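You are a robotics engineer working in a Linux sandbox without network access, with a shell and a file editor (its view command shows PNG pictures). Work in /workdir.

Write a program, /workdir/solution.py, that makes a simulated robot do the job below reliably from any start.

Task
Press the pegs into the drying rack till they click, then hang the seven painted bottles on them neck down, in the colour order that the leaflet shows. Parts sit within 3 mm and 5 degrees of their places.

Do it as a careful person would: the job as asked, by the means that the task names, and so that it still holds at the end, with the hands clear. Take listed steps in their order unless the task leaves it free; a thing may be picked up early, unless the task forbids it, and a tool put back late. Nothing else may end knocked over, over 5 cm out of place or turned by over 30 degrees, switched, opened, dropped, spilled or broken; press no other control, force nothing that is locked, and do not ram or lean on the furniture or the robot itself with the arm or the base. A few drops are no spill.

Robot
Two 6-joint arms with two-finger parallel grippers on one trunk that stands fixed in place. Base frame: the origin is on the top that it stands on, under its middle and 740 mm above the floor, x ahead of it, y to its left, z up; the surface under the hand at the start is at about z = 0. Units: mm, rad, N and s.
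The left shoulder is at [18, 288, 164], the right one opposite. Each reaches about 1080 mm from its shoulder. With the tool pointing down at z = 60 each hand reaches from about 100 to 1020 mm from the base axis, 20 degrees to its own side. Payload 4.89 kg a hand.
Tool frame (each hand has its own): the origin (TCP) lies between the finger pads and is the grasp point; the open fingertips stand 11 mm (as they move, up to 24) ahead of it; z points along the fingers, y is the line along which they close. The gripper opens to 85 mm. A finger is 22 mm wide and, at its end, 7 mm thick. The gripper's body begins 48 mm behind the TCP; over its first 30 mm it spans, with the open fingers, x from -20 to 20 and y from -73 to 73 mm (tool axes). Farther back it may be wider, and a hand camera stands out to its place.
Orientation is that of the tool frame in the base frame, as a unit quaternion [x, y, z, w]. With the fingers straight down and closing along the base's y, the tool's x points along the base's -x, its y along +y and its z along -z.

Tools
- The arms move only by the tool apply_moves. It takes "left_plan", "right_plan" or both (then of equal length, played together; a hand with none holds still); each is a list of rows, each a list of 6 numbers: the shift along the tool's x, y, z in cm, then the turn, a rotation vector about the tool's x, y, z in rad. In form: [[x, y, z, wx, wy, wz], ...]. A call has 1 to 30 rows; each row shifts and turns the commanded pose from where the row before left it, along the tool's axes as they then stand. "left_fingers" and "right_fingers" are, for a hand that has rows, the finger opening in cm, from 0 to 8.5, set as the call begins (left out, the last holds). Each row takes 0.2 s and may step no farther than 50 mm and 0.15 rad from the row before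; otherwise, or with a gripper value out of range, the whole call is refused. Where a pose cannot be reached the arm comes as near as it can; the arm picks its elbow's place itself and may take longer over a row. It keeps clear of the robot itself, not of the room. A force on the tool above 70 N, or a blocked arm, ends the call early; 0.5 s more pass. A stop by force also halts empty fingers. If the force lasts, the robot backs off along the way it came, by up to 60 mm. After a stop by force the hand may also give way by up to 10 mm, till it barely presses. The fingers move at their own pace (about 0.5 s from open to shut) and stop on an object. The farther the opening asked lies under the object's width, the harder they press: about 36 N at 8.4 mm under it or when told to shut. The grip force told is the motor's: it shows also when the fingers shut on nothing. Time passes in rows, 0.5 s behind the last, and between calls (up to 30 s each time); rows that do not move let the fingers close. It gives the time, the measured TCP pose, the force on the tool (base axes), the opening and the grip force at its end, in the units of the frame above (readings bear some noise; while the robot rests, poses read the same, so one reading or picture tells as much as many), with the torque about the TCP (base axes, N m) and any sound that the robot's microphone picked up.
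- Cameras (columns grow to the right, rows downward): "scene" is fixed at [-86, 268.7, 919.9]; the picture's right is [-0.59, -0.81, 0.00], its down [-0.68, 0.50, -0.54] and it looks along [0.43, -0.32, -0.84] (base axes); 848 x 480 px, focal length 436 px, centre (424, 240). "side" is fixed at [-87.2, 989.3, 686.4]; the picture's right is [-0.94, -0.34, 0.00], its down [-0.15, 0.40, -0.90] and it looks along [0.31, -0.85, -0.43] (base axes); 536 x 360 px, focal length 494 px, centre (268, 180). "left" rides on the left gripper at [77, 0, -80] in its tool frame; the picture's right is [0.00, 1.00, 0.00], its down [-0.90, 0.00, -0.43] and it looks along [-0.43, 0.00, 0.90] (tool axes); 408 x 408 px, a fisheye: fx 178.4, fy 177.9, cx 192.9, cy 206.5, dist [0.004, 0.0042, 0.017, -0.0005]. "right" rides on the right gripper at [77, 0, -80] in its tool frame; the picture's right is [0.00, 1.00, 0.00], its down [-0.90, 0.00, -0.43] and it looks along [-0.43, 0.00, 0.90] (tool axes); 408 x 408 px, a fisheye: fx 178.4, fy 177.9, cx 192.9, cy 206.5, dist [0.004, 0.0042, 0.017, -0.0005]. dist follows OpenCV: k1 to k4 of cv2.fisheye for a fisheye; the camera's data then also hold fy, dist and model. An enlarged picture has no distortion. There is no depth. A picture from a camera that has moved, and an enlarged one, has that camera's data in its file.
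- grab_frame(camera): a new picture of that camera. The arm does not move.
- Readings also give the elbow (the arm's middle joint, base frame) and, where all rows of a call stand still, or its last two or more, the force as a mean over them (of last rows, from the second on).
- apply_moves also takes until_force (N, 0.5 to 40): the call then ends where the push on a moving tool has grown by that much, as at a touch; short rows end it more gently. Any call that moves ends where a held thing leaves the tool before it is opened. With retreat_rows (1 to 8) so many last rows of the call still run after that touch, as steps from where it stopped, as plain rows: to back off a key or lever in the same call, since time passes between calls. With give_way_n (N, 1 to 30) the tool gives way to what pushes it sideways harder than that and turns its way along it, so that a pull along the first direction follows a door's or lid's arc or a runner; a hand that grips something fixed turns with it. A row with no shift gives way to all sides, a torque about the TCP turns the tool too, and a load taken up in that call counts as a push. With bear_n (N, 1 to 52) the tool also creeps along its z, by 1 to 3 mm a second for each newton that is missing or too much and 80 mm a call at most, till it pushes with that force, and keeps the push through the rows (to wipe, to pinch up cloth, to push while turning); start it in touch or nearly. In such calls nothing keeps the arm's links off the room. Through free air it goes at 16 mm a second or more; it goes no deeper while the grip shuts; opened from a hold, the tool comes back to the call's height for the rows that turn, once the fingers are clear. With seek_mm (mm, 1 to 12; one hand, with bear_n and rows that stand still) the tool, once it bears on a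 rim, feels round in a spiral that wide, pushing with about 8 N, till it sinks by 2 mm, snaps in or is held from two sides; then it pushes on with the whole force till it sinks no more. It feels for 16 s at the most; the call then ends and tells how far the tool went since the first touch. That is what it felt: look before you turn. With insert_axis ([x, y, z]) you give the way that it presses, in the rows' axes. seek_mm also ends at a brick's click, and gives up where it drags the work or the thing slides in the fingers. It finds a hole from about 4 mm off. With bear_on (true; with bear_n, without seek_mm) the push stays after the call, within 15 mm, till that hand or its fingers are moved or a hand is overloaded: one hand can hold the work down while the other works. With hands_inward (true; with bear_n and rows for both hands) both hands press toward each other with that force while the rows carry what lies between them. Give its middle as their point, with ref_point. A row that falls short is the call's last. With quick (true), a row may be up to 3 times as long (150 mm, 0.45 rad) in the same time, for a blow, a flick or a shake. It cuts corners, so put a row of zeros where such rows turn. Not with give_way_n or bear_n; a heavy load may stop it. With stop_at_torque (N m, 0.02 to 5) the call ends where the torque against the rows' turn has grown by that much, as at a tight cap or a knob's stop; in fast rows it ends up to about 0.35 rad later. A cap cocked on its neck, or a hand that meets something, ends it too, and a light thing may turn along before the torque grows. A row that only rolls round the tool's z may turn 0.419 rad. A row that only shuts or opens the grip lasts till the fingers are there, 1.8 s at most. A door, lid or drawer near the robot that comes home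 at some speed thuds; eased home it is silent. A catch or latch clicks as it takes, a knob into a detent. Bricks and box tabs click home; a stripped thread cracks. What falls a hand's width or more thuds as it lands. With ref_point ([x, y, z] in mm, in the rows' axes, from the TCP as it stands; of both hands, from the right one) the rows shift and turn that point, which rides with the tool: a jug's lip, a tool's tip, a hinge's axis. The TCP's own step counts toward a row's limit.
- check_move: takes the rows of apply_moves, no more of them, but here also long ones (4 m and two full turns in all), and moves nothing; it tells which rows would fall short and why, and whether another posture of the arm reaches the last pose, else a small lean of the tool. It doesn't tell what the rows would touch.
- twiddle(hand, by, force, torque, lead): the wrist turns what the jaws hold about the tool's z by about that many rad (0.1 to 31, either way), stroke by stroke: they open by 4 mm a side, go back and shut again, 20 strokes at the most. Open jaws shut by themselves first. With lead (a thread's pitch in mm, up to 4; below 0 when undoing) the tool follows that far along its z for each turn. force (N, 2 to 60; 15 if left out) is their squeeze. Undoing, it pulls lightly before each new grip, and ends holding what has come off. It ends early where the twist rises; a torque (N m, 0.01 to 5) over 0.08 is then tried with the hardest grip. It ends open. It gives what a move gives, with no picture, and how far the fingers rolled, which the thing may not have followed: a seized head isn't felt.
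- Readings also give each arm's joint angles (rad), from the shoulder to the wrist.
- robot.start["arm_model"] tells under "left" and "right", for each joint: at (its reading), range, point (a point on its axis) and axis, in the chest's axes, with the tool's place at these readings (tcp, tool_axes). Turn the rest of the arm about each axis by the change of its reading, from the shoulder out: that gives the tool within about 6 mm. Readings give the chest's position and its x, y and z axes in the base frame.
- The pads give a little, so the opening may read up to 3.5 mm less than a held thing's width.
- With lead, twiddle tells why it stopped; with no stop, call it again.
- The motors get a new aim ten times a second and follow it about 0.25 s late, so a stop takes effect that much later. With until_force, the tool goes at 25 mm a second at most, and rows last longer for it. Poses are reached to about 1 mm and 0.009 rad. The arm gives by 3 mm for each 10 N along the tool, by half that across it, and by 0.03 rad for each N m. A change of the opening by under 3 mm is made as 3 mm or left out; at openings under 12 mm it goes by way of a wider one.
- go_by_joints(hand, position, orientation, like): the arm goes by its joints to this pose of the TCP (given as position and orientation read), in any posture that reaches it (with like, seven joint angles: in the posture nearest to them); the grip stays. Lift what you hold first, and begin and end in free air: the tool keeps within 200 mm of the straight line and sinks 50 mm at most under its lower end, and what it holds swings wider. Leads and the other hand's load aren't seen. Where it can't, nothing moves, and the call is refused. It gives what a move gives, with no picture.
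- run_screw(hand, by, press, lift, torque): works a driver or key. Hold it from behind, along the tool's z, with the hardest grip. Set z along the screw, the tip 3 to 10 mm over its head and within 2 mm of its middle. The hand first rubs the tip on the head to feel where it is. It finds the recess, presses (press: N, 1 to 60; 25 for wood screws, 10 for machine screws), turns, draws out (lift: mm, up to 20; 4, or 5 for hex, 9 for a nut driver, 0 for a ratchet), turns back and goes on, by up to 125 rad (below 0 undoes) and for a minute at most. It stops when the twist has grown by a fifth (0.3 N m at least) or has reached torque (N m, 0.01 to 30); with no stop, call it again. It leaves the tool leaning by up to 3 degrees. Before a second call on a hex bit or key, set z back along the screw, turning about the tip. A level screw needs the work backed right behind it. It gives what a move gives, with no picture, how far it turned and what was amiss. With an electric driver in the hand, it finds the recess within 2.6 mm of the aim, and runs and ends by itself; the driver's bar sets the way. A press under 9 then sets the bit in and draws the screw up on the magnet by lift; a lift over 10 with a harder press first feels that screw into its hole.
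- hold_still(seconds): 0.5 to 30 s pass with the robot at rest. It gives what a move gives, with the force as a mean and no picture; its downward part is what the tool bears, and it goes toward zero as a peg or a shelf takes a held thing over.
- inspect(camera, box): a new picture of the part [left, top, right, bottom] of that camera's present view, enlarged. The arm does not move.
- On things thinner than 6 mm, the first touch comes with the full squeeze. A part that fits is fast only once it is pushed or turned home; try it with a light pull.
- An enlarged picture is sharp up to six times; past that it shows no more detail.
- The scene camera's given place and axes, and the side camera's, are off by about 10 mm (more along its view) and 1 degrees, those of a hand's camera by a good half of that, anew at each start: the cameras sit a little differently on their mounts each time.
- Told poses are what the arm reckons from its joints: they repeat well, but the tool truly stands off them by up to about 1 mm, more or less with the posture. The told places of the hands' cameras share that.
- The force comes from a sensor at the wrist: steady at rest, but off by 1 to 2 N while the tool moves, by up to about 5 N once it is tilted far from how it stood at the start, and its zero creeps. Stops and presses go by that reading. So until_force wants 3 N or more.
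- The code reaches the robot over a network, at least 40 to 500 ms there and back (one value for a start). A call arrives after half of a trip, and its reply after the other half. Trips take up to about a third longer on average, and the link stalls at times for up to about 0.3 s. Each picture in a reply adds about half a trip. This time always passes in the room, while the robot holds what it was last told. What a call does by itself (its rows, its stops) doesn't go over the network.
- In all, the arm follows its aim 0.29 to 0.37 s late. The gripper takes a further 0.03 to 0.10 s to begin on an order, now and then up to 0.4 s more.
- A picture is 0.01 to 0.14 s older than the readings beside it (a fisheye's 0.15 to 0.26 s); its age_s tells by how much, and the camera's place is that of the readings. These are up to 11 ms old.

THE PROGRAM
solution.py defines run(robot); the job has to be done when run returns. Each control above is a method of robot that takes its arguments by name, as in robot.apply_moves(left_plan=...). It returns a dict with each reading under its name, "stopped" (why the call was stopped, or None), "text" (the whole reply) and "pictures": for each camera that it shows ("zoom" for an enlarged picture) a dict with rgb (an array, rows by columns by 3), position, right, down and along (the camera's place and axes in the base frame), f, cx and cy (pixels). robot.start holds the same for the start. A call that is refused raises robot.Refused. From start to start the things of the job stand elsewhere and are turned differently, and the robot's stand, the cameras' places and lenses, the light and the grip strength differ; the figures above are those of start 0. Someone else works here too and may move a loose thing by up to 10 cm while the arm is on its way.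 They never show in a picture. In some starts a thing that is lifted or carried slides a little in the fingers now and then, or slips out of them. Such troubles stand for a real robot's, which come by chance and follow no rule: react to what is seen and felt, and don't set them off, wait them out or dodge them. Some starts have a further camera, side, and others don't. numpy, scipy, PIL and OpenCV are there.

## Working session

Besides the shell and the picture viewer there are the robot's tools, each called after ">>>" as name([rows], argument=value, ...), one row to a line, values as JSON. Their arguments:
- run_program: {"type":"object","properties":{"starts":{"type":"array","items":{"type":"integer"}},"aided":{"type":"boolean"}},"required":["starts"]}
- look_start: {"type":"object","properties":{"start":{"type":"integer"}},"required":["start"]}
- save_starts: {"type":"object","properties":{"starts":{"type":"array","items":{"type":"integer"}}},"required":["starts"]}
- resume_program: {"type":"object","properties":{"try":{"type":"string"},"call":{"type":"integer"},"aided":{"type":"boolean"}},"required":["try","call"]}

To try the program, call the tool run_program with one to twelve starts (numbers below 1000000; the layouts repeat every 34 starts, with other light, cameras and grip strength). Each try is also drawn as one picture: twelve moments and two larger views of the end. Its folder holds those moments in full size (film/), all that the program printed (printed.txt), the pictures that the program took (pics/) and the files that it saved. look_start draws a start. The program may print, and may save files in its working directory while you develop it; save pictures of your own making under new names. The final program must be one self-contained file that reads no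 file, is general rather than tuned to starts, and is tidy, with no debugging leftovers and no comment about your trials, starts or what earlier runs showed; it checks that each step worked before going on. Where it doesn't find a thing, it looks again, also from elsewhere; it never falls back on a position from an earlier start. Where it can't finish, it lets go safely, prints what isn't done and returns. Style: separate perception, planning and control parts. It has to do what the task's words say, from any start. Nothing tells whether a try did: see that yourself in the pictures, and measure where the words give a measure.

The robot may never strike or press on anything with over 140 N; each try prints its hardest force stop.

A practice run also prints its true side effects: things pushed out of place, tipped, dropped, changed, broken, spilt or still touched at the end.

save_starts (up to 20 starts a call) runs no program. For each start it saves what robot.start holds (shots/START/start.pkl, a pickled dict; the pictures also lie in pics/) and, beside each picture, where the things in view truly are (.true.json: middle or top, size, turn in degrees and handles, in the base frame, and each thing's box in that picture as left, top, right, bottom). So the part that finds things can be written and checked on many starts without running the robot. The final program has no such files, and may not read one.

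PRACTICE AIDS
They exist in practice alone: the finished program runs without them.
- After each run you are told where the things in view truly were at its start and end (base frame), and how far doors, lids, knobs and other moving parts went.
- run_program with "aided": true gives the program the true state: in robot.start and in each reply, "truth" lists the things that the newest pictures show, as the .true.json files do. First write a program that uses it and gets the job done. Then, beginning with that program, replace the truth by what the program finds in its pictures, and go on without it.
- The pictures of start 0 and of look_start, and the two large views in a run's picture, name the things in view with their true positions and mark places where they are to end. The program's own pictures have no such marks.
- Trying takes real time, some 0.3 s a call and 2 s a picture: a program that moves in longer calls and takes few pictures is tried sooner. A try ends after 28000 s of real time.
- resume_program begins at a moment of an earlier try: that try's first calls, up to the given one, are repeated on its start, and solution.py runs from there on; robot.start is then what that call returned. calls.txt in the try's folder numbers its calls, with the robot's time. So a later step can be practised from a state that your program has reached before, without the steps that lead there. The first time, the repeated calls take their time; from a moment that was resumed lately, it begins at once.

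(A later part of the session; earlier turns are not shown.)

```bash
cd /workdir; cat src/c4_find.py
```

```text
# ======================================================================================
# Perception: finding the parts and reading the leaflet
# ======================================================================================

TABLE_X, TABLE_Y = (-80.0, 700.0), (-980.0, 780.0)


def level_grid(step, height):
    return np.stack(np.meshgrid(np.arange(*TABLE_X, step), np.arange(*TABLE_Y, step), [height], indexing="ij"), -1)[:, :, 0]


def sweep(views, places, outline, reach):
    """For each place, the mean clarity of the edges within so many mm of an outline that is set there.
    outline(places, eye) gives points and tangents, as arrays of places by points."""
    total, weight = np.zeros((2,) + places.shape[:-1])
    for view in views:
        shown = view.shows(places)
        if shown.any():
            points, tangents = outline(places[shown], view.eye)
            pixels = view.project(points)
            ahead, scale = view.project(points + tangents) - pixels, np.median(view.scale(places[shown]))
            counts = view.holds(pixels) * np.clip(4 * norm(ahead) / scale - 0.6, 0, 1)
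            total[shown] += (counts * view.edges.at(pixels, ahead[..., ::-1] * [1, -1], reach * scale)).mean(-1)
            weight[shown] += counts.mean(-1)
    return total / (weight + 0.3)


def peg_sides(axis, heights):
    """The outline, for a sweep, of a peg's two sides at these distances along its axis."""

    def outline(places, eye):
        points = places[:, None] + np.multiply.outer(heights, axis)
        aside = LONG_PEG.radius * unit(np.cross(axis, eye - points))
        return np.concatenate([points - aside, points + aside], 1), axis

    return outline


def best_apart(places, worth, least, spacing, count):
    """The indices of the best places that are worth at least so much and lie that far apart."""
    left, chosen = np.flatnonzero(worth >= least), []
    while len(left) and len(chosen) < count:
        chosen.append(left[np.argmax(worth[left])])
        left = left[norm(places[left] - places[chosen[-1]]) > spacing]
    return chosen


def views_of(views, points, count=5):
    """The views that show most of these points, one from each standpoint."""
    chosen = []
    shares = [view.shows(points).mean() - norm(view.project(points.mean(0)) / view.size - 0.5) / 100 for view in views]
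    for index in np.argsort(shares)[::-1]:
        if shares[index] > 0.3 and all(norm(views[index].eye - view.eye) > 5 for view in chosen):
            chosen.append(views[index])
    return chosen[:count]


def colour_at(views, points, screens=NO_BALLS):
    """The name of the paint at these points, or "" if too few of them can be seen."""
    tones = [view.tones(sample(view.rgb, view.project(points[view.shows(points, screens)]))) for view in views]
    red, green, blue = np.concatenate(tones + [np.zeros((0, 3))]).T
    if len(red) < len(points) / 3:
        return ""
    pink, azure = np.mean((red + blue - 2 * green > 0.17) & (red > green + 0.08)), np.mean((blue > red + 0.1) & (green > red + 0.08))
    if max(pink, azure) > 0.25:
        return "pink" if pink > azure else "blue"
    return "white" if np.median(green) > np.log(100) else "black"


def paint_of(views, bottle, others):
    """A bottle's colour, taken mostly from its shoulder, where it has no label."""
    ring_points = [ring(bottle.point(height), bottle.axis, 0.6 * bottle.shape.radius_at(height), 8)[0]
                   for height in bottle.shape.length * np.array([0.12, 0.3, 0.5, 0.58, 0.64, 0.7, 0.76])]
    return colour_at(views, np.concatenate(ring_points), part_balls([other for other in others if other is not bottle]))


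def level_frame(part):
    """An upright frame at a part's middle; its x runs along a part that lies."""
    return pose_of(part.middle, part.axis if part.lying else X, Z)


def refit(views, part, shift, others=(), rise=0.7, lean=0.004, tries=1500):
    """Fit a resting part that may be off by about so much sideways, in height and, if it stands, in lean."""
    turns = [0, rise / 100, shift / 45] if part.lying else [lean, lean, 0]
    floor = HOLDER_TOP if part.shape in PEGS and not part.lying else -np.inf
    return fit_part(views_of(views, part.point(np.linspace(0.3, 1, 5) * part.shape.length)), part, level_frame(part),
                    [shift, shift, rise, *turns], others, lambda points: points[:, 2] > floor, tries)


def fit_load(views, part, tool):
    """Fit a held part as it is thought to lie in the fingers or, where that is clearly better, as slid along its axis,
    or as shifted and swung between the pads."""
    pads, best = place(tool, 6 * Z), None
    frame = pose_of(pads, np.cross(tool[:3, 1], part.axis), part.axis)

    def exposed(points):
        return norm(points - pads) > (21 if part.shape in PEGS else 0)

    for shift, slide, swing, gain in ((1.0, 0.8, 0.008, 0), (1.0, 14, 0.008, 0.03), (4, 4, 0.06, 0.08), (8, 8, 0.35, 0.1)):
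        seen, fit = fit_part(views, part, frame, [shift, 0.6, slide, 0.005, swing, 0.005], (), exposed, int(400 * shift + 100 * slide + 400))
        if best is None or fit.clarity > best[1].clarity + gain:
            best = seen, fit
        if best[1].clarity > 0.8:
            break
    return best


def overlap(one, two):
    return part_distance(one.point(np.linspace(0.15, 0.85, 8) * one.shape.length), two).min() < 0.5 * one.shape.radius


def clearest(fitted, known, least):
    """Of these (part, fit) pairs, the parts that are clearly seen and lie neither in a clearer one nor in a known one."""
    kept = []
    for part, fit in sorted(fitted, key=lambda pair: -pair[1].clarity):
        if fit.clarity > least and fit.seen > 0.7 and not any(overlap(part, other) for other in [*known, *kept]):
            kept.append(part)
    return kept


def wooden(views, points):
    """Whether each point has the colour of wood in most of the views that show it."""
    votes = np.zeros(points.shape[:-1])
    for view in views:
        shown = view.shows(points)
        red, _, blue = view.tones(sample(view.rgb, view.project(points[shown]))).T
        votes[shown] += np.where(red - blue > 0.2, 1, -1)
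    return votes > 0


def peg_clarity(views, feet, heights, reach=1.5):
    """How clear the sides of upright pegs with these feet are, at these heights above the feet."""
    return sweep(views, feet + heights.mean() * Z, peg_sides(Z, heights - heights.mean()), reach)


def find_holder(views, room):
    """The floors of the holder's row of slots, found by the pegs in them and the holes of the empty ones, or None."""
    step, heights = 2.0, np.arange(43, 133, 12)
    grid = level_grid(step, HOLDER_FLOOR)
    likely, worth = (room.distance(grid + 88 * Z) > 12) & wooden(views, grid + 88 * Z), np.zeros(grid.shape[:2], np.float32)
    worth[likely] = peg_clarity(views, grid[likely], heights, 1.2)
    for view in views:
        for x, y, _ in np.rint((view.on_level(hole_spots(view), HOLDER_TOP) - grid[0, 0]) / step).astype(int).tolist():
            cv2.circle(worth, (y, x), 1, 0.55, -1)
    places, slots = grid.reshape(-1, 3), np.arange(len(HOLES)) * HOLDER_PITCH
    peaks = places[best_apart(places, worth.ravel(), 0.2, 14, 25)]
    ways = heading(np.arange(0, np.pi, 0.008))[:, None, None]
    rows = (peaks[:, None, None, None] + (slots - slots[:, None])[..., None] * ways).reshape(-1, len(slots), 3)
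    cells = (rows - grid[0, 0])[..., [1, 0]] / step
    # Unlike a row of pegs, a long straight edge shows between the slots too.
    worths = sample(worth, cells).mean(1) - sample(worth, (cells[:, 1:] + cells[:, :-1]) / 2).mean(1) / 2
    if worths.max(initial=0) < 0.38:
        return None
    row = rows[np.argmax(worths)]
    moves = pose_from_vector(np.random.default_rng(0).normal(size=(400, 6)) * [1.2, 1.2, 0, 0, 0, 0.008])
    rows = np.array([row.mean(0) + place(move, row - row.mean(0)) for move in moves])
    return rows[np.argsort(peg_clarity(views, rows, heights, 0.5).mean(1))[-15:]].mean(0)


def standing_pegs(views, feet):
    """The pegs that are seen to stand on these feet, the clearest first."""
    lower, upper = peg_clarity(views, feet, np.arange(43, 133, 12)), peg_clarity(views, feet, np.arange(142, 163, 2))
    return [Part(LONG_PEG if upper[i] > 0.48 else SHORT_PEG, feet[i], Z) for i in np.argsort(-lower) if lower[i] > 0.42]


def end_contrast(views, peg):
    """How much the tone changes across the fainter one of a peg's two ends."""
    changes = []
    for end in (peg, peg.reversed()):
        points = end.point(np.array([8.0, -8.0]))
        tones = [view.tones(sample(view.rgb, view.project(points))) for view in views if view.shows(points).all()]
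        changes.append(np.median([norm(inside - outside) for inside, outside in tones] or [0]))
    return min(changes)


def fallen_pegs(views, shapes, rack, room):
    """Pegs of these shapes that lie about on the table, the board or the rack, the clearest first."""
    places = level_grid(4, BOARD_TOP).reshape(-1, 3)
    places[box_distance(places, rack, RACK_SIZE / 2 + [0, 0, 50]) < 0, 2] = RACK_SIZE[2] + LONG_PEG.radius
    places = places[(room.distance(places) > 2) & wooden(views, places)]
    axes = heading(np.arange(18) * np.pi / 18)
    worth = np.array([sweep(views, places, peg_sides(axis, np.arange(-40, 41, 20)), 2) for axis in axes])
    fitted = []
    for i, shape in itertools.product(best_apart(places, worth.max(0), 0.4, 45, 14), shapes):
        axis = axes[worth[:, i].argmax()]
        peg = Part(shape, places[i] - shape.length / 2 * axis, axis)
        near = views_of(views, peg.point(np.linspace(0, shape.length, 5)))
        peg = fit_part(near, peg, level_frame(peg), [25, 2, 6, 0, 0.06, 0.08], room.parts, tries=2500)[0]
        fitted.append(refit(views, peg, 2, room.parts, rise=3, tries=500))
    fitted = [(peg, fit) for peg, fit in fitted if wooden(views, peg.middle[None])[0] and end_contrast(views, peg) > 0.22]
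    return clearest(fitted, room.parts, 0.55)


def thickness(views, points, pegs=()):
    """How many mm each point lies within painted things, in the view in which that is least."""
    least = np.full(points.shape[:-1], np.inf)
    for view in views:
        shown = view.shows(points)
        if shown.any():
            depth = sample(view.paint_depth(pegs), view.project(points[shown])) / view.scale(points[shown])
            least[shown] = np.minimum(least[shown], depth)
    return np.where(np.isfinite(least), least, 0)


def is_gone(views, bottle, others=()):
    """Whether these views show bare table where the bottle's body should be."""
    points = bottle.point(np.array([0.25, 0.35, 0.45]) * bottle.shape.length)
    screens = part_balls([other for other in others if other is not bottle]) + [0, 0, 0, 4]
    views = [view for view in views if view.shows(points, screens).all()]
    return bool(views) and thickness(views, points).max() < 0


def bottle_guesses(views, room):
    """Bottles, standing and lying, that would fill the painted things in these views."""
    step, level, pegs = 4.0, BOARD_TOP / 2, [part for part in room.parts if part.shape in PEGS]
    grids, guesses = np.array([level_grid(step, 26.0), level_grid(step, 52.0)]), []
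    planes = np.minimum(thickness(views, grids, pegs), replace(room, floor=-100).distance(grids[0]) + 5).astype(np.float32)
    ridges = (planes > 8) & (planes < 33) & (planes > ndimage.maximum_filter(planes, (1, 5, 5)) - 4)
    for shape in BOTTLES if ridges[0].any() else ():
        heights = np.linspace(-0.08, 1.08, 12) * shape.length
        wanted = -part_distance(np.multiply.outer(heights, Z), Part(shape, 0 * Z, Z))

        def worth(found):
            return -np.nanmean(np.clip(wanted - found, 0, 15) + 0.4 * np.clip(found - wanted, 0, 14), -1)

        feet = grids[0, ridges.any(0)] * [1, 1, 0] + level * Z
        worths = worth(np.where(heights > 15, thickness(views, feet[:, None] + heights[:, None] * Z, pegs), np.nan))
        guesses += [Part(shape, feet[i], Z) for i in best_apart(feet, worths, -6, 30, 40)]
        axes = np.repeat(heading(np.arange(36) * np.pi / 18), ridges[0].sum(), 0)
        feet = np.tile(grids[0, ridges[0]] * [1, 1, 0], (36, 1)) + (level + shape.radius) * Z - 0.3 * shape.length * axes
        points = feet[:, None] + heights[:, None] * axes[:, None]
        worths = worth(sample(planes[0], (points - grids[0, 0, 0])[..., [1, 0]] / step))
        guesses += [Part(shape, feet[i], axes[i]) for i in best_apart(np.c_[points[:, 0], points[:, -1]], worths, -3.5, 60, 20)]
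    return guesses


def settle(views, part, others):
    """Fit a part anew as resting right on the table or on the board, unless it clearly rests on something else."""
    axis = unit(part.axis * [1, 1, 0]) if part.lying else Z
    fitted = [refit(views, replace(part, foot=np.r_[part.foot[:2], level + part.shape.radius * part.lying], axis=axis), 2,
                    others, rise=0.3, tries=300) for level in (0.0, BOARD_TOP)]
    best, free = max(fitted, key=lambda pair: pair[1].clarity), refit(views, part, 2, others, rise=4, tries=600)
    return free if free[1].clarity > best[1].clarity + 0.1 else best


def find_bottles(views, room):
    """The loose bottles, with their colours, that lie or stand where the room is free; the clearest first."""
    fitted = [refit(views, guess, 5, room.parts, rise=4, tries=600) for guess in bottle_guesses(views, room)]
    likely = clearest(fitted, room.parts, 0.4)
    fitted = [settle(views, part, room.parts + [other for other in likely if other is not part]) for part in likely]
    found = clearest(fitted, room.parts, 0.6)
    return [replace(part, colour=paint_of(views, part, room.parts + found)) for part in found]


def rack_outline(pose, scale=1.0, radii=()):
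    """Points and tangents of the edges of the rack's top, drawn to a scale, and of circles with these radii on its places."""
    pieces = [ring(hole, Z, radius, 12) for hole, radius in zip(HOLES, radii)]
    for side, (way, out) in itertools.product((-1, 1), ((X, Y), (Y, X))):
        length = dot(RACK_SIZE, way) / 2 - 15
        points = side * RACK_SIZE / 2 * out + np.arange(-length, length + 1, 22.5 if radii else 5)[:, None] * way
        pieces.append((points, np.tile(way, (len(points), 1))))
    points, tangents = map(np.concatenate, zip(*pieces))
    return place(pose, scale * points), tangents @ pose[:3, :3].T


def rack_move(views, rack, contents):
    """The move by which the rack, with these parts in it, is seen to have slid, or None if it is not seen."""
    move = np.eye(4)
    for shift, screens in ((50, []), (2, contents)):
        fit = fit_outline(views, lambda step, eye: rack_outline(step @ move @ rack), move @ rack, [shift, shift, 0.3, 0, 0, shift / 200],
                          part_balls([part.moved(move) for part in screens]), tries=600 + 100 * shift)
        move = fit.move @ move
    return move if fit.clarity > 0.7 and fit.seen > 0.6 else None


def plan_outline(plan):
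    """The leaflet's plan of the rack: its frame, and a disc for each bottle."""
    return rack_outline(plan, PLAN_SCALE, [shape.radius for shape in BOTTLE_FOR])


def find_plan(views, screens=NO_BALLS):
    """The pose of the leaflet's plan of the rack, with its axes as those of the rack that it shows, or None."""
    up = np.sin(LEAFLET_LEAN) * X + np.cos(LEAFLET_LEAN) * Z
    places = level_grid(4, PLAN_UP * up[2]).reshape(-1, 3)
    places = places[places[:, 0] > 350]
    points, tangents = plan_outline(pose_of(0 * Z, up, np.cross(up, Y)))
    worth = sweep(views, places, lambda places, eye: (places[:, None] + points[::2], tangents[::2]), 2.5)
    found = []
    for spot in places[best_apart(places, worth, 0.3, 20, 3)]:
        plan = pose_of(spot, up, np.cross(up, Y))
        fit = fit_outline(views_of(views, place(plan, PLAN_SCALE * HOLES)), lambda move, eye: plan_outline(move @ plan),
                          pose_of(spot, X, Z), [4, 4, 1, 0, 0.005, 0.06], screens)
        found.append((fit.clarity, fit.move @ plan))
    clarity, plan = max(found, key=lambda pair: pair[0], default=(0, None))
    return plan if clarity > 0.55 else None


def read_plan(views, plan, screens):
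    """The colour of each disc of the plan; "" where it is not seen from the front."""
    views = [view for view in views if dot(unit(view.eye - plan[:3, 3]), plan[:3, 2]) > 0.4]
    return [colour_at(views, place(plan, PLAN_SCALE * np.concatenate([ring(hole, Z, radius, 8)[0] for radius in (4, 11)])), screens)
            for hole in HOLES]
```

```bash
cd /workdir; cat src/f_mover.py src/h_handler.py src/j_job.py
```

```text
class Mover:
    """Takes the arms through the room, one at a time; the other one makes way where it has to."""

    def __init__(self, rig, bench):
        self.rig, self.bench = rig, bench

    def room(self, hand=None):
        """The room as it is known now; for a hand, with the other arm where it stands."""
        return Room(self.bench.parts, self.bench.obstacles(), hand and self.rig.balls(other_hand(hand)))

    def limit_pans(self):
        """Keep the shoulders off the parts that stand near them."""
        for hand, arm in self.rig.arms.items():
            arm.pans = free_pans(self.rig.bulk(hand), self.rig.joints(hand), self.bench.parts)

    def guard_shoulders(self):
        """While it is not known where the parts are, keep the shoulders from swinging any farther over the table."""
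        for hand, arm in self.rig.arms.items():
            arm.pans = (max(min(self.rig.joints(hand)[0], 0) - 0.02, arm.pans[0]), arm.pans[1])

    def check(self, stopped=None):
        for holder, load in self.rig.load.items():
            if load is not None and self.rig.gap(holder) < 4:
                self.rig.load[holder] = None
                raise Dropped(f"the {load} has left the {holder} hand")
        if stopped:
            raise Moved(f"a move was stopped: {stopped}")

    def travel(self, hand, goal, later=(), gap=None):
        """Go to a posture if there is a free way to it and on through the later ones, and tell whether there was."""
        rig = self.rig
        for caution in (0, 25):
            way = find_way(rig.bulk(hand), rig.joints(hand), goal, replace(self.room(hand), caution=caution))
            if way is None:
                return False
            if rig.would_reach(hand, np.array([*way, *later])):
                break
        else:
            return False
        self.check(rig.follow(hand, way, gap, pace=1.0 if rig.load[hand] is None else 0.8))
        miss = step_between(rig.pose(hand), rig.arms[hand].pose(goal))
        if norm(miss[:3]) > 8 or norm(miss[3:]) > 0.04:
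            rig.arms[hand].failed.append(goal)
            raise Blocked(f"the {hand} arm fell short of its goal")
        return True

    def make_way(self, hand, balls, anyway):
        """Park an arm if it stands in the way of these balls."""
        rig, bulk = self.rig, self.rig.bulk(hand)
        if bulk.gap_to(rig.joints(hand), balls) > 55 and not anyway:
            return
        places = parking_postures(np.clip(rig.joints(hand)[5], -2, 2))
        places = places[slack(bulk, places, self.room(hand), PASSING) >= 0]
        worth = np.interp([bulk.gap_to(q, balls) for q in places], (-200, 45, 120), (-10000, 0, 700))
        for q in places[np.argsort(travel(rig.joints(hand), places) - worth)]:
            if travel(rig.joints(hand), q) < 10 or self.travel(hand, q):
                return

    def go(self, hand, goal, later=(), gap=None, load=None):
        """Go to a posture. The other arm also makes way for the later postures, in which the hand may get that load."""
        rig, other = self.rig, other_hand(hand)
        bulk = Bulk(rig.arms[hand], max(gap or 0, rig.bulk(hand).gap), load or rig.load[hand])
        passed = np.concatenate([rig.bulk(hand).balls(q) for q in np.linspace(rig.joints(hand), goal, 6)[2:]])
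        working = np.concatenate([bulk.balls(q) for q in (goal, *later)])
        for anyway in (False, True):
            self.make_way(other, np.r_[passed, working], anyway)
            if rig.bulk(other).gap_to(rig.joints(other), working) > 10 and self.travel(hand, goal, later, gap):
                return
        rig.arms[hand].failed.append(goal)
        raise Blocked(f"there is no free way for the {hand} arm")

    def rise(self, hand, height):
        """Lift the hand straight up to that height, or as near to it as the arm reaches."""
        rig = self.rig
        start = rig.aim[hand]
        poses = [shifted(start, up * Z) for up in np.linspace(height - start[2, 3], 0, 8, endpoint=False) if up > 0]
        for pose in poses:
            if rig.arms[hand].ease(rig.arms[hand].joints(pose)) >= 0:
                return self.check(rig.slide(hand, pose, 200, rest=0))

    def unfold(self, hand):
        """Bring an arm that stands in a posture of another kind into the elbow-up one."""
        rig = self.rig
        for goal in parking_postures(0.0)[[7, 9, 11]]:
            if rig.arms[hand].ease(rig.joints(hand)) >= 0:
                return
            way = find_way(rig.bulk(hand), rig.joints(hand), goal, self.room(hand), singular_too=True) or []
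            try:
                for a, b in zip(way, way[1:]):
                    for q in np.linspace(a, b, int(travel(a, b) / 350) + 2)[1:]:
                        rig.swing(hand, q)
            except rig.robot.Refused:
                continue

    def look_from(self, hands, target, distances, leans, merit=None):
        """Aim the camera of one of these hands at the target, from where the merit of the sight less the way there
        is highest. The merit is a function of the tool poses and the lines of sight. Returns the hand, or None."""
        rig, options = self.rig, []
        for hand in hands:
            poses, lines = sight_poses(rig.mount(hand), target, distances, leans)
            q = rig.arms[hand].joints(poses)
            worth = -travel(rig.joints(hand), q) + (0 if merit is None else merit(poses, lines))
            worth += 400 * np.minimum(rig.arms[hand].ease(q), 0.25)
            options += [(worth[i], hand, q[i]) for i in np.flatnonzero((rig.arms[hand].ease(q) >= 0) & np.isfinite(worth))]
        room, bulks, failures = self.room(), {hand: rig.bulk(hand) for hand in hands}, 0
        for _, hand, q in sorted(options, key=lambda option: -option[0]):
            balls = bulks[hand].balls(q)
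            eye = (rig.arms[hand].pose(q) @ rig.mount(hand))[:3, 3]
            if slack(bulks[hand], q, room, PASSING)[0] < 0 or hidden(eye, target, balls[balls[:, 4] < BODY]):
                continue
            try:
                self.go(hand, q)
                return hand
            except Blocked:
                failures += 1
                if failures > 2:
                    break
        return None


class Handler:
    """The steps of the work, each with a check that it has worked."""

    TOUCH, PRESS = 6.0, 50.0
    SIGHTING, PROUD = 46.0, 6.0

    def __init__(self, rig, mover, scout, bench):
        self.rig, self.mover, self.scout, self.bench = rig, mover, scout, bench

    def close_on(self, hand, pose, part, width):
        """Feel forward to the pose, shut the fingers and make sure that they hold the part."""
        rig, start = self.rig, self.rig.aim[hand]
        stopped = rig.feel(hand, pose, self.TOUCH)
        opening, short = rig.gap(hand), norm(rig.pose(hand)[:3, 3] - pose[:3, 3])
        if not stopped or short < 4:
            if -5 < rig.set_gap(hand, 0) - width < 5:
                return
            stopped = f"the fingers shut to {rig.gap(hand):.0f} mm"
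            rig.set_gap(hand, opening)
        rig.slide(hand, start, rest=0)
        raise Moved(f"the {hand} hand missed the {part}: {stopped}")

    def let_go(self, hand, play):
        """Open the fingers by that much each and back the hand off."""
        rig = self.rig
        rig.load[hand] = None
        rig.set_gap(hand, rig.gap(hand) + 2 * play + 1)
        self.mover.check(rig.slide(hand, backed_off(rig.aim[hand], BACK_OFF), 160))

    def take(self, part, reach):
        """Look at a loose part once more from just above it, grip it and lift it."""
        rig, hand, load = self.rig, reach.hand, reach.grip.load
        self.mover.go(hand, reach.clear, np.linspace(rig.arms[hand].joints(reach.pose), reach.raised, 4), reach.opening, load)
        seen = self.scout.confirm(hand, part)
        pose = nearest_holding_pose(reach.pose, part.moved(np.linalg.inv(reach.pose)), seen)
        self.mover.check(rig.slide(hand, backed_off(pose, BACK_OFF - 15), gap=reach.opening, rest=0))
        self.close_on(hand, pose, part, reach.grip.width)
        self.bench.loose.remove(part)
        rig.load[hand] = replace(load, colour=part.colour)
        self.mover.check(rig.slide(hand, shifted(rig.aim[hand], reach.lift), 150))
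        if part.lying:
            self.scout.measure_load(hand)

    def pass_on(self, giver, grip, bound_for):
        """Give the load to the other hand, which takes it with that grip and is then bound for that posture."""
        rig, mover, taker = self.rig, self.mover, other_hand(giver)
        opening = grip.width + 2 * PASSING_PLAY
        found = meetings(rig.bulk(giver), rig.load[giver], Bulk(rig.arms[taker], opening), grip,
                         (rig.joints(giver), bound_for), mover.room())
        for meeting in itertools.islice(found, 4):
            mover.go(giver, meeting.giving, [meeting.leaving])
            if mover.travel(taker, meeting.clear, [meeting.taking], opening):
                break
            rig.arms[taker].failed.append(meeting.clear)
        else:
            raise Blocked("the hands find no place to meet")
        self.scout.measure_load(giver, helper=taker)
        part = rig.held(giver)
        pose = nearest_holding_pose(rig.arms[taker].pose(meeting.taking), grip.load, part)
        mover.check(rig.slide(taker, backed_off(pose, BACK_OFF - 15), gap=opening, rest=0))
        self.close_on(taker, pose, part, grip.width)
        rig.load[taker] = replace(grip.load, colour=part.colour)
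        self.let_go(giver, 10)

    def carry_to(self, hand, goal, plays):
        """Carry the load to high above the goal, in a posture from which the hand can go straight down to it."""
        rig, mover = self.rig, self.mover
        height = np.clip(-dot(rig.load[hand].foot, rig.load[hand].axis), 10, goal.shape.length - 10)
        options = reaches(hand, rig.arms[hand], goal, [Grip(rig.load[hand], height, 0)], plays, mover.room())
        if not options:
            raise Blocked(f"the {hand} hand has no room to put the {goal} in its place")
        reach = min(options, key=lambda reach: reach.cost + 0.15 * travel(rig.joints(hand), reach.raised))
        mover.go(hand, reach.raised, [rig.arms[hand].joints(reach.pose)])

    def line_up(self, hand, index, goal, entry):
        """Bring the load to just over the entry's height, in line with its place as the hand's camera sees both.
        Returns the pose that has it at its goal."""
        rig, mover = self.rig, self.mover
        self.carry_to(hand, goal, MOUNTING_PLAYS)
        rise, off = entry - min(goal.foot[2], goal.end[2]), np.zeros(3)
        for _ in range(4):
            over = replace(goal, foot=goal.foot + off + (rise + self.SIGHTING) * Z)
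            mover.check(rig.slide(hand, nearest_holding_pose(rig.aim[hand], rig.load[hand], over), rest=2))
            self.scout.measure_load(hand)
            off = self.scout.sight_place(hand, index)
            held = rig.held(hand)
            if max(norm((point - goal.foot - off)[:2]) for point in (held.foot, held.end)) < 2.5:
                break
        seat = nearest_holding_pose(rig.aim[hand], rig.load[hand], replace(goal, foot=goal.foot + off))
        mover.check(rig.slide(hand, shifted(seat, (rise + 10) * Z), rest=0))
        return seat

    def withdraw(self, hand, hover):
        """Take a load that has not gone in straight up to the height of that pose."""
        rig = self.rig
        self.mover.check(rig.slide(hand, shifted(rig.aim[hand], -rig.height_over(hand, hover) * Z), rest=0))

    def stick_in(self, hand, seat):
        """Lower a peg into the hole under it, and tell whether it went in. Where it lands on the rim, try just beside."""
        rig, hover, weight = self.rig, self.rig.aim[hand], self.rig.weigh(hand)
        for aside in [0 * X, *(2.2 * heading(np.radians([0, 180, 60, 240, 120, 300])))]:
            if aside.any():
                self.mover.check(rig.slide(hand, shifted(seat, aside + rig.height_over(hand, seat) * Z), rest=0))
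            rig.feel(hand, shifted(seat, aside), 8, step=2.5)
            self.mover.check()
            if rig.height_over(hand, seat) < HOLE_DEPTH - 6:
                return True
            # A peg that has slid in the fingers also stops early, but then the hole holds it back.
            stop = rig.aim[hand]
            self.mover.check(rig.slide(hand, shifted(stop, 5 * Z), 25, rest=0))
            if rig.weigh(hand) > weight + 1.5:
                rig.feel(hand, stop, 12)
                return True
        self.withdraw(hand, hover)
        return False

    def plant_peg(self, hand, index):
        """Stick the held peg into a hole of the rack, deep enough to stand there."""
        goal = self.bench.seated_peg(index)
        if not self.stick_in(hand, self.line_up(hand, index, goal, RACK_SIZE[2])):
            raise Trouble(f"the {goal} does not go into its hole")
        self.bench.pegs[index] = replace(goal, foot=goal.foot + self.PROUD * Z)
        self.let_go(hand, 4)

    def press_peg(self, index):
        """Press a peg that stands in its hole home with the shut fingertips."""
        rig, mover, peg, goal = self.rig, self.mover, self.bench.pegs[index], self.bench.seated_peg(index)
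        options = [(cost + travel(rig.joints(hand), q), hand, q) for hand in HANDS
                   for cost, q in press_postures(rig.arms[hand], peg, rig.aim[hand][:3, 0], mover.room().without(peg))]
        if not options:
            raise Blocked(f"no hand has room to press the {peg}")
        _, hand, q = min(options, key=lambda option: option[0])
        mover.go(hand, q, gap=0)
        over, tips = rig.arms[hand].pose(q), fingertip_reach(0)
        for seconds, silent in ((1.6, 0.5), (3.0, 2.0)):
            mover.check(rig.slide(hand, backed_off(over, 8 - PRESS_HOVER), gap=0, rest=0))
            if not rig.feel(hand, backed_off(over, -PRESS_HOVER - self.PROUD - 6), 4):
                mover.check(rig.slide(hand, over))
                del self.bench.pegs[index]
                self.bench.doubtful.add(index)
                raise Moved(f"the {peg} is not felt in its hole")
            clicked = rig.press(hand, self.PRESS, seconds)
            proud = place(rig.pose(hand), tips * Z)[2] - goal.end[2]
            mover.check(rig.slide(hand, over))
            if -6 < proud < (2.0 if clicked else silent):
                self.bench.pegs[index] = goal
                return self.bench.clicked.add(index)
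        raise Trouble(f"the {peg} does not click home")

    def hang_bottle(self, hand, index):
        """Lower the held bottle over a peg till the peg bears it, and let go."""
        rig, goal = self.rig, self.bench.hung_bottle(index)
        seat = self.line_up(hand, index, goal, self.bench.pegs[index].end[2])
        hover = rig.aim[hand]
        touched = rig.feel(hand, shifted(seat, -8 * Z), 4, step=5)
        self.mover.check()
        if not touched or rig.height_over(hand, seat) > 10:
            self.withdraw(hand, hover)
            raise Trouble(f"the {goal} does not go over its peg")
        self.bench.bottles[index] = goal
        self.let_go(hand, 4)

    def rests(self, hand):
        """Where the load could be put down as it hangs in the hand: in a free slot of the holder, or on a clear spot of
        the table."""
        bench, load, room = self.bench, self.rig.load[hand], self.mover.room()
        slots = [slot for slot in bench.slots if load.shape in PEGS and not load.lying and room.distance(slot[None] + 100 * Z) > 10]
        spots = level_grid(40, 0.0).reshape(-1, 3)
        spots = spots[(spots[:, 0] > 150) & (spots[:, 0] < 400) & (spots[:, 1] < bench.rack[1, 3])]
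        spots = spots[replace(room, floor=-100).distance(spots + 20 * Z) > 75]
        axes = heading(np.arange(4) * np.pi / 2) if load.lying else [-np.sign(load.axis[2]) * Z]
        height = load.shape.radius if load.lying else load.shape.length / 2
        for spot in slots + sorted(spots, key=lambda spot: norm(spot - self.rig.held(hand).middle))[:30]:
            for axis in axes:
                yield replace(load, foot=spot + height * Z - load.shape.length / 2 * axis, axis=axis)

    def set_down(self, hand):
        """Put the load down safely and let go."""
        rig, mover, load = self.rig, self.mover, self.rig.load[hand]
        for goal in self.rests(hand):
            try:
                self.carry_to(hand, goal, MOUNTING_PLAYS)
            except Blocked:
                continue
            seat = nearest_holding_pose(rig.aim[hand], load, goal)
            mover.check(rig.slide(hand, shifted(seat, 60 * Z), rest=0))
            if load.shape in PEGS and not load.lying:
                if not self.stick_in(hand, seat):
                    continue
            else:
                rig.feel(hand, shifted(seat, -8 * Z), 4)
                mover.check()
            self.bench.loose.append(rig.held(hand))
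            return self.let_go(hand, 6)
        raise Blocked(f"there is no clear spot for the {load}")


# ======================================================================================
# The job
# ======================================================================================

class Job:
    """Does the steps in the leaflet's order, and gets over what goes wrong on the way."""

    PATIENCE = 24

    def __init__(self, robot):
        self.rig, self.bench = Rig(robot), Bench()
        self.mover = Mover(self.rig, self.bench)
        self.scout = Scout(self.rig, self.mover, self.bench)
        self.handler = Handler(self.rig, self.mover, self.scout, self.bench)
        self.stale, self.rehung = False, Counter()

    def holders(self):
        return [hand for hand in HANDS if self.rig.load[hand] is not None]

    def goals(self):
        """By place, what is to go into the rack next: first all pegs, the long ones ahead, then the bottles."""
        bench, places = self.bench, range(len(HOLES))
        return ({index: bench.seated_peg(index) for index in places if index not in bench.pegs}
                or {index: bench.hung_bottle(index) for index in places if index not in bench.bottles})

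    def next_errand(self):
        """A place and an errand for it. What stands in a shoulder's way is taken first, and put there last; an arm
        works close to the robot itself only where nothing else is left to do."""
        rig, bench, options = self.rig, self.bench, []
        for (index, goal), caution in itertools.product(self.goals().items(), (0, -10, -20)):
            parts = [part for part in bench.loose if (part.shape, part.colour) == (goal.shape, goal.colour)]
            clears = any(in_shoulders_way(part, rig.arms) for part in parts)
            options.append(((in_shoulders_way(goal, rig.arms), -caution, not clears), index, goal, parts, caution))
        for _, index, goal, parts, caution in sorted(options, key=lambda option: option[0]):
            errand = choose_errand(goal, parts, rig.arms, {hand: rig.joints(hand) for hand in HANDS}, self.mover.room(), caution)
            if errand:
                return index, errand
        for arm in rig.arms.values():
            arm.failed.clear()
        raise Lacking("no part that is wanted next is in reach")

    def deliver(self, index, errand):
        """Get the held part into its place; if that keeps failing, set it down."""
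        handler, mount, patience = self.handler, errand.mount, self.PATIENCE / 2
        while patience > 0:
            try:
                if self.rig.load[mount.hand] is None:
                    handler.pass_on(errand.pick.hand, mount.grip, mount.raised)
                return (handler.plant_peg if errand.part.shape in PEGS else handler.hang_bottle)(mount.hand, index)
            except Trouble as trouble:
                if not self.holders():
                    self.bench.doubtful.add(index)
                    raise
                print(f"Trying again: {trouble}.")
                patience -= trouble.weight
                if not isinstance(trouble, Blocked):
                    self.clear_hands()
                    self.scout.look_at_rack()
        raise Trouble(f"the {errand.part} does not get to its place")

    def take_stock(self):
        """After a mishap: see whether a part has ended up in its place, and find the loose ones afresh."""
        bench = self.bench
        self.clear_hands()
        views = self.scout.look_at_rack()
        for index in bench.doubtful:
            if index not in bench.pegs:
                for peg in standing_pegs(views, bench.seated_peg(index).foot[None]):
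                    bench.pegs[index] = replace(peg, shape=PEG_FOR[index], foot=peg.foot + self.handler.PROUD * Z)
            elif index in bench.clicked and index not in bench.bottles and self.scout.hanging_at(views, index):
                bench.bottles[index] = bench.hung_bottle(index)
        bench.doubtful.clear()
        self.scout.search()
        self.stale = False

    def check_bottles(self):
        """Tell whether every bottle is seen to hang right. One that does not is to be hung anew."""
        bench, views = self.bench, self.scout.look_at_rack()
        if not views:
            raise Blocked("no camera gets a sight of the rack")
        hanging = {index: self.scout.hanging_at(views, index) for index in bench.bottles}
        for index, seen in hanging.items():
            if seen is None:
                del bench.bottles[index]
                bench.doubtful.add(index)
                self.stale = True
        for index, seen in () if self.stale else hanging.items():
            goal = bench.hung_bottle(index)
            if not self.rehung[index] and (norm((seen.middle - goal.middle)[:2]) > 3 or angle_between(seen.axis, goal.axis) > 0.08):
                self.rehung[index] += 1
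                bench.loose.append(seen)
                del bench.bottles[index]
                bench.doubtful.add(index)
                break
        return len(bench.bottles) == len(HOLES)

    def advance(self):
        """Do the next step. Tells whether the job is done."""
        bench = self.bench
        for hand in self.holders():
            self.handler.set_down(hand)
        if self.stale:
            self.take_stock()
        self.mover.limit_pans()
        for index in bench.pegs.keys() - bench.clicked:
            self.handler.press_peg(index)
        if not self.goals():
            return self.check_bottles()
        index, errand = self.next_errand()
        self.handler.take(errand.part, errand.pick)
        self.mover.limit_pans()
        self.deliver(index, errand)
        return False

    def work(self):
        """Go on step by step. Setbacks wear the patience down, and each further part in its place restores it."""
        self.scout.survey()
        patience, most = self.PATIENCE, 0
        while patience > 0:
            try:
                if self.advance():
                    return
            except Trouble as trouble:
                print(f"Setback: {trouble}.")
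                self.stale |= isinstance(trouble, (Dropped, Moved))
                patience -= trouble.weight
            done = len(self.bench.clicked) + len(self.bench.bottles)
            if done > most:
                patience, most = self.PATIENCE, done
        raise Trouble("there were too many setbacks in a row")

    def clear_hands(self):
        for hand in HANDS:
            self.mover.rise(hand, 330)

    def wind_up(self):
        """Set down what is still held, take the hands away, and tell what is not done."""
        try:
            for hand in self.holders():
                self.handler.set_down(hand)
            self.clear_hands()
        except Trouble as trouble:
            print(f"The hands are not clear: {trouble}.")
        undone = [f"the {shape.name} for place {index + 1} is not pressed home"
                  for index, shape in enumerate(PEG_FOR) if index not in self.bench.clicked]
        undone += [f"the {shape.name} for place {index + 1} is not hung"
                   for index, shape in enumerate(BOTTLE_FOR) if index not in self.bench.bottles]
        print("Not done: " + "; ".join(undone) + "." if undone else "All pegs are pressed home and all bottles hang.")


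def run(robot):
    job = Job(robot)
    try:
        job.work()
    except Exception as error:
        print(f"Stopping: {error}.")
    job.wind_up()
```

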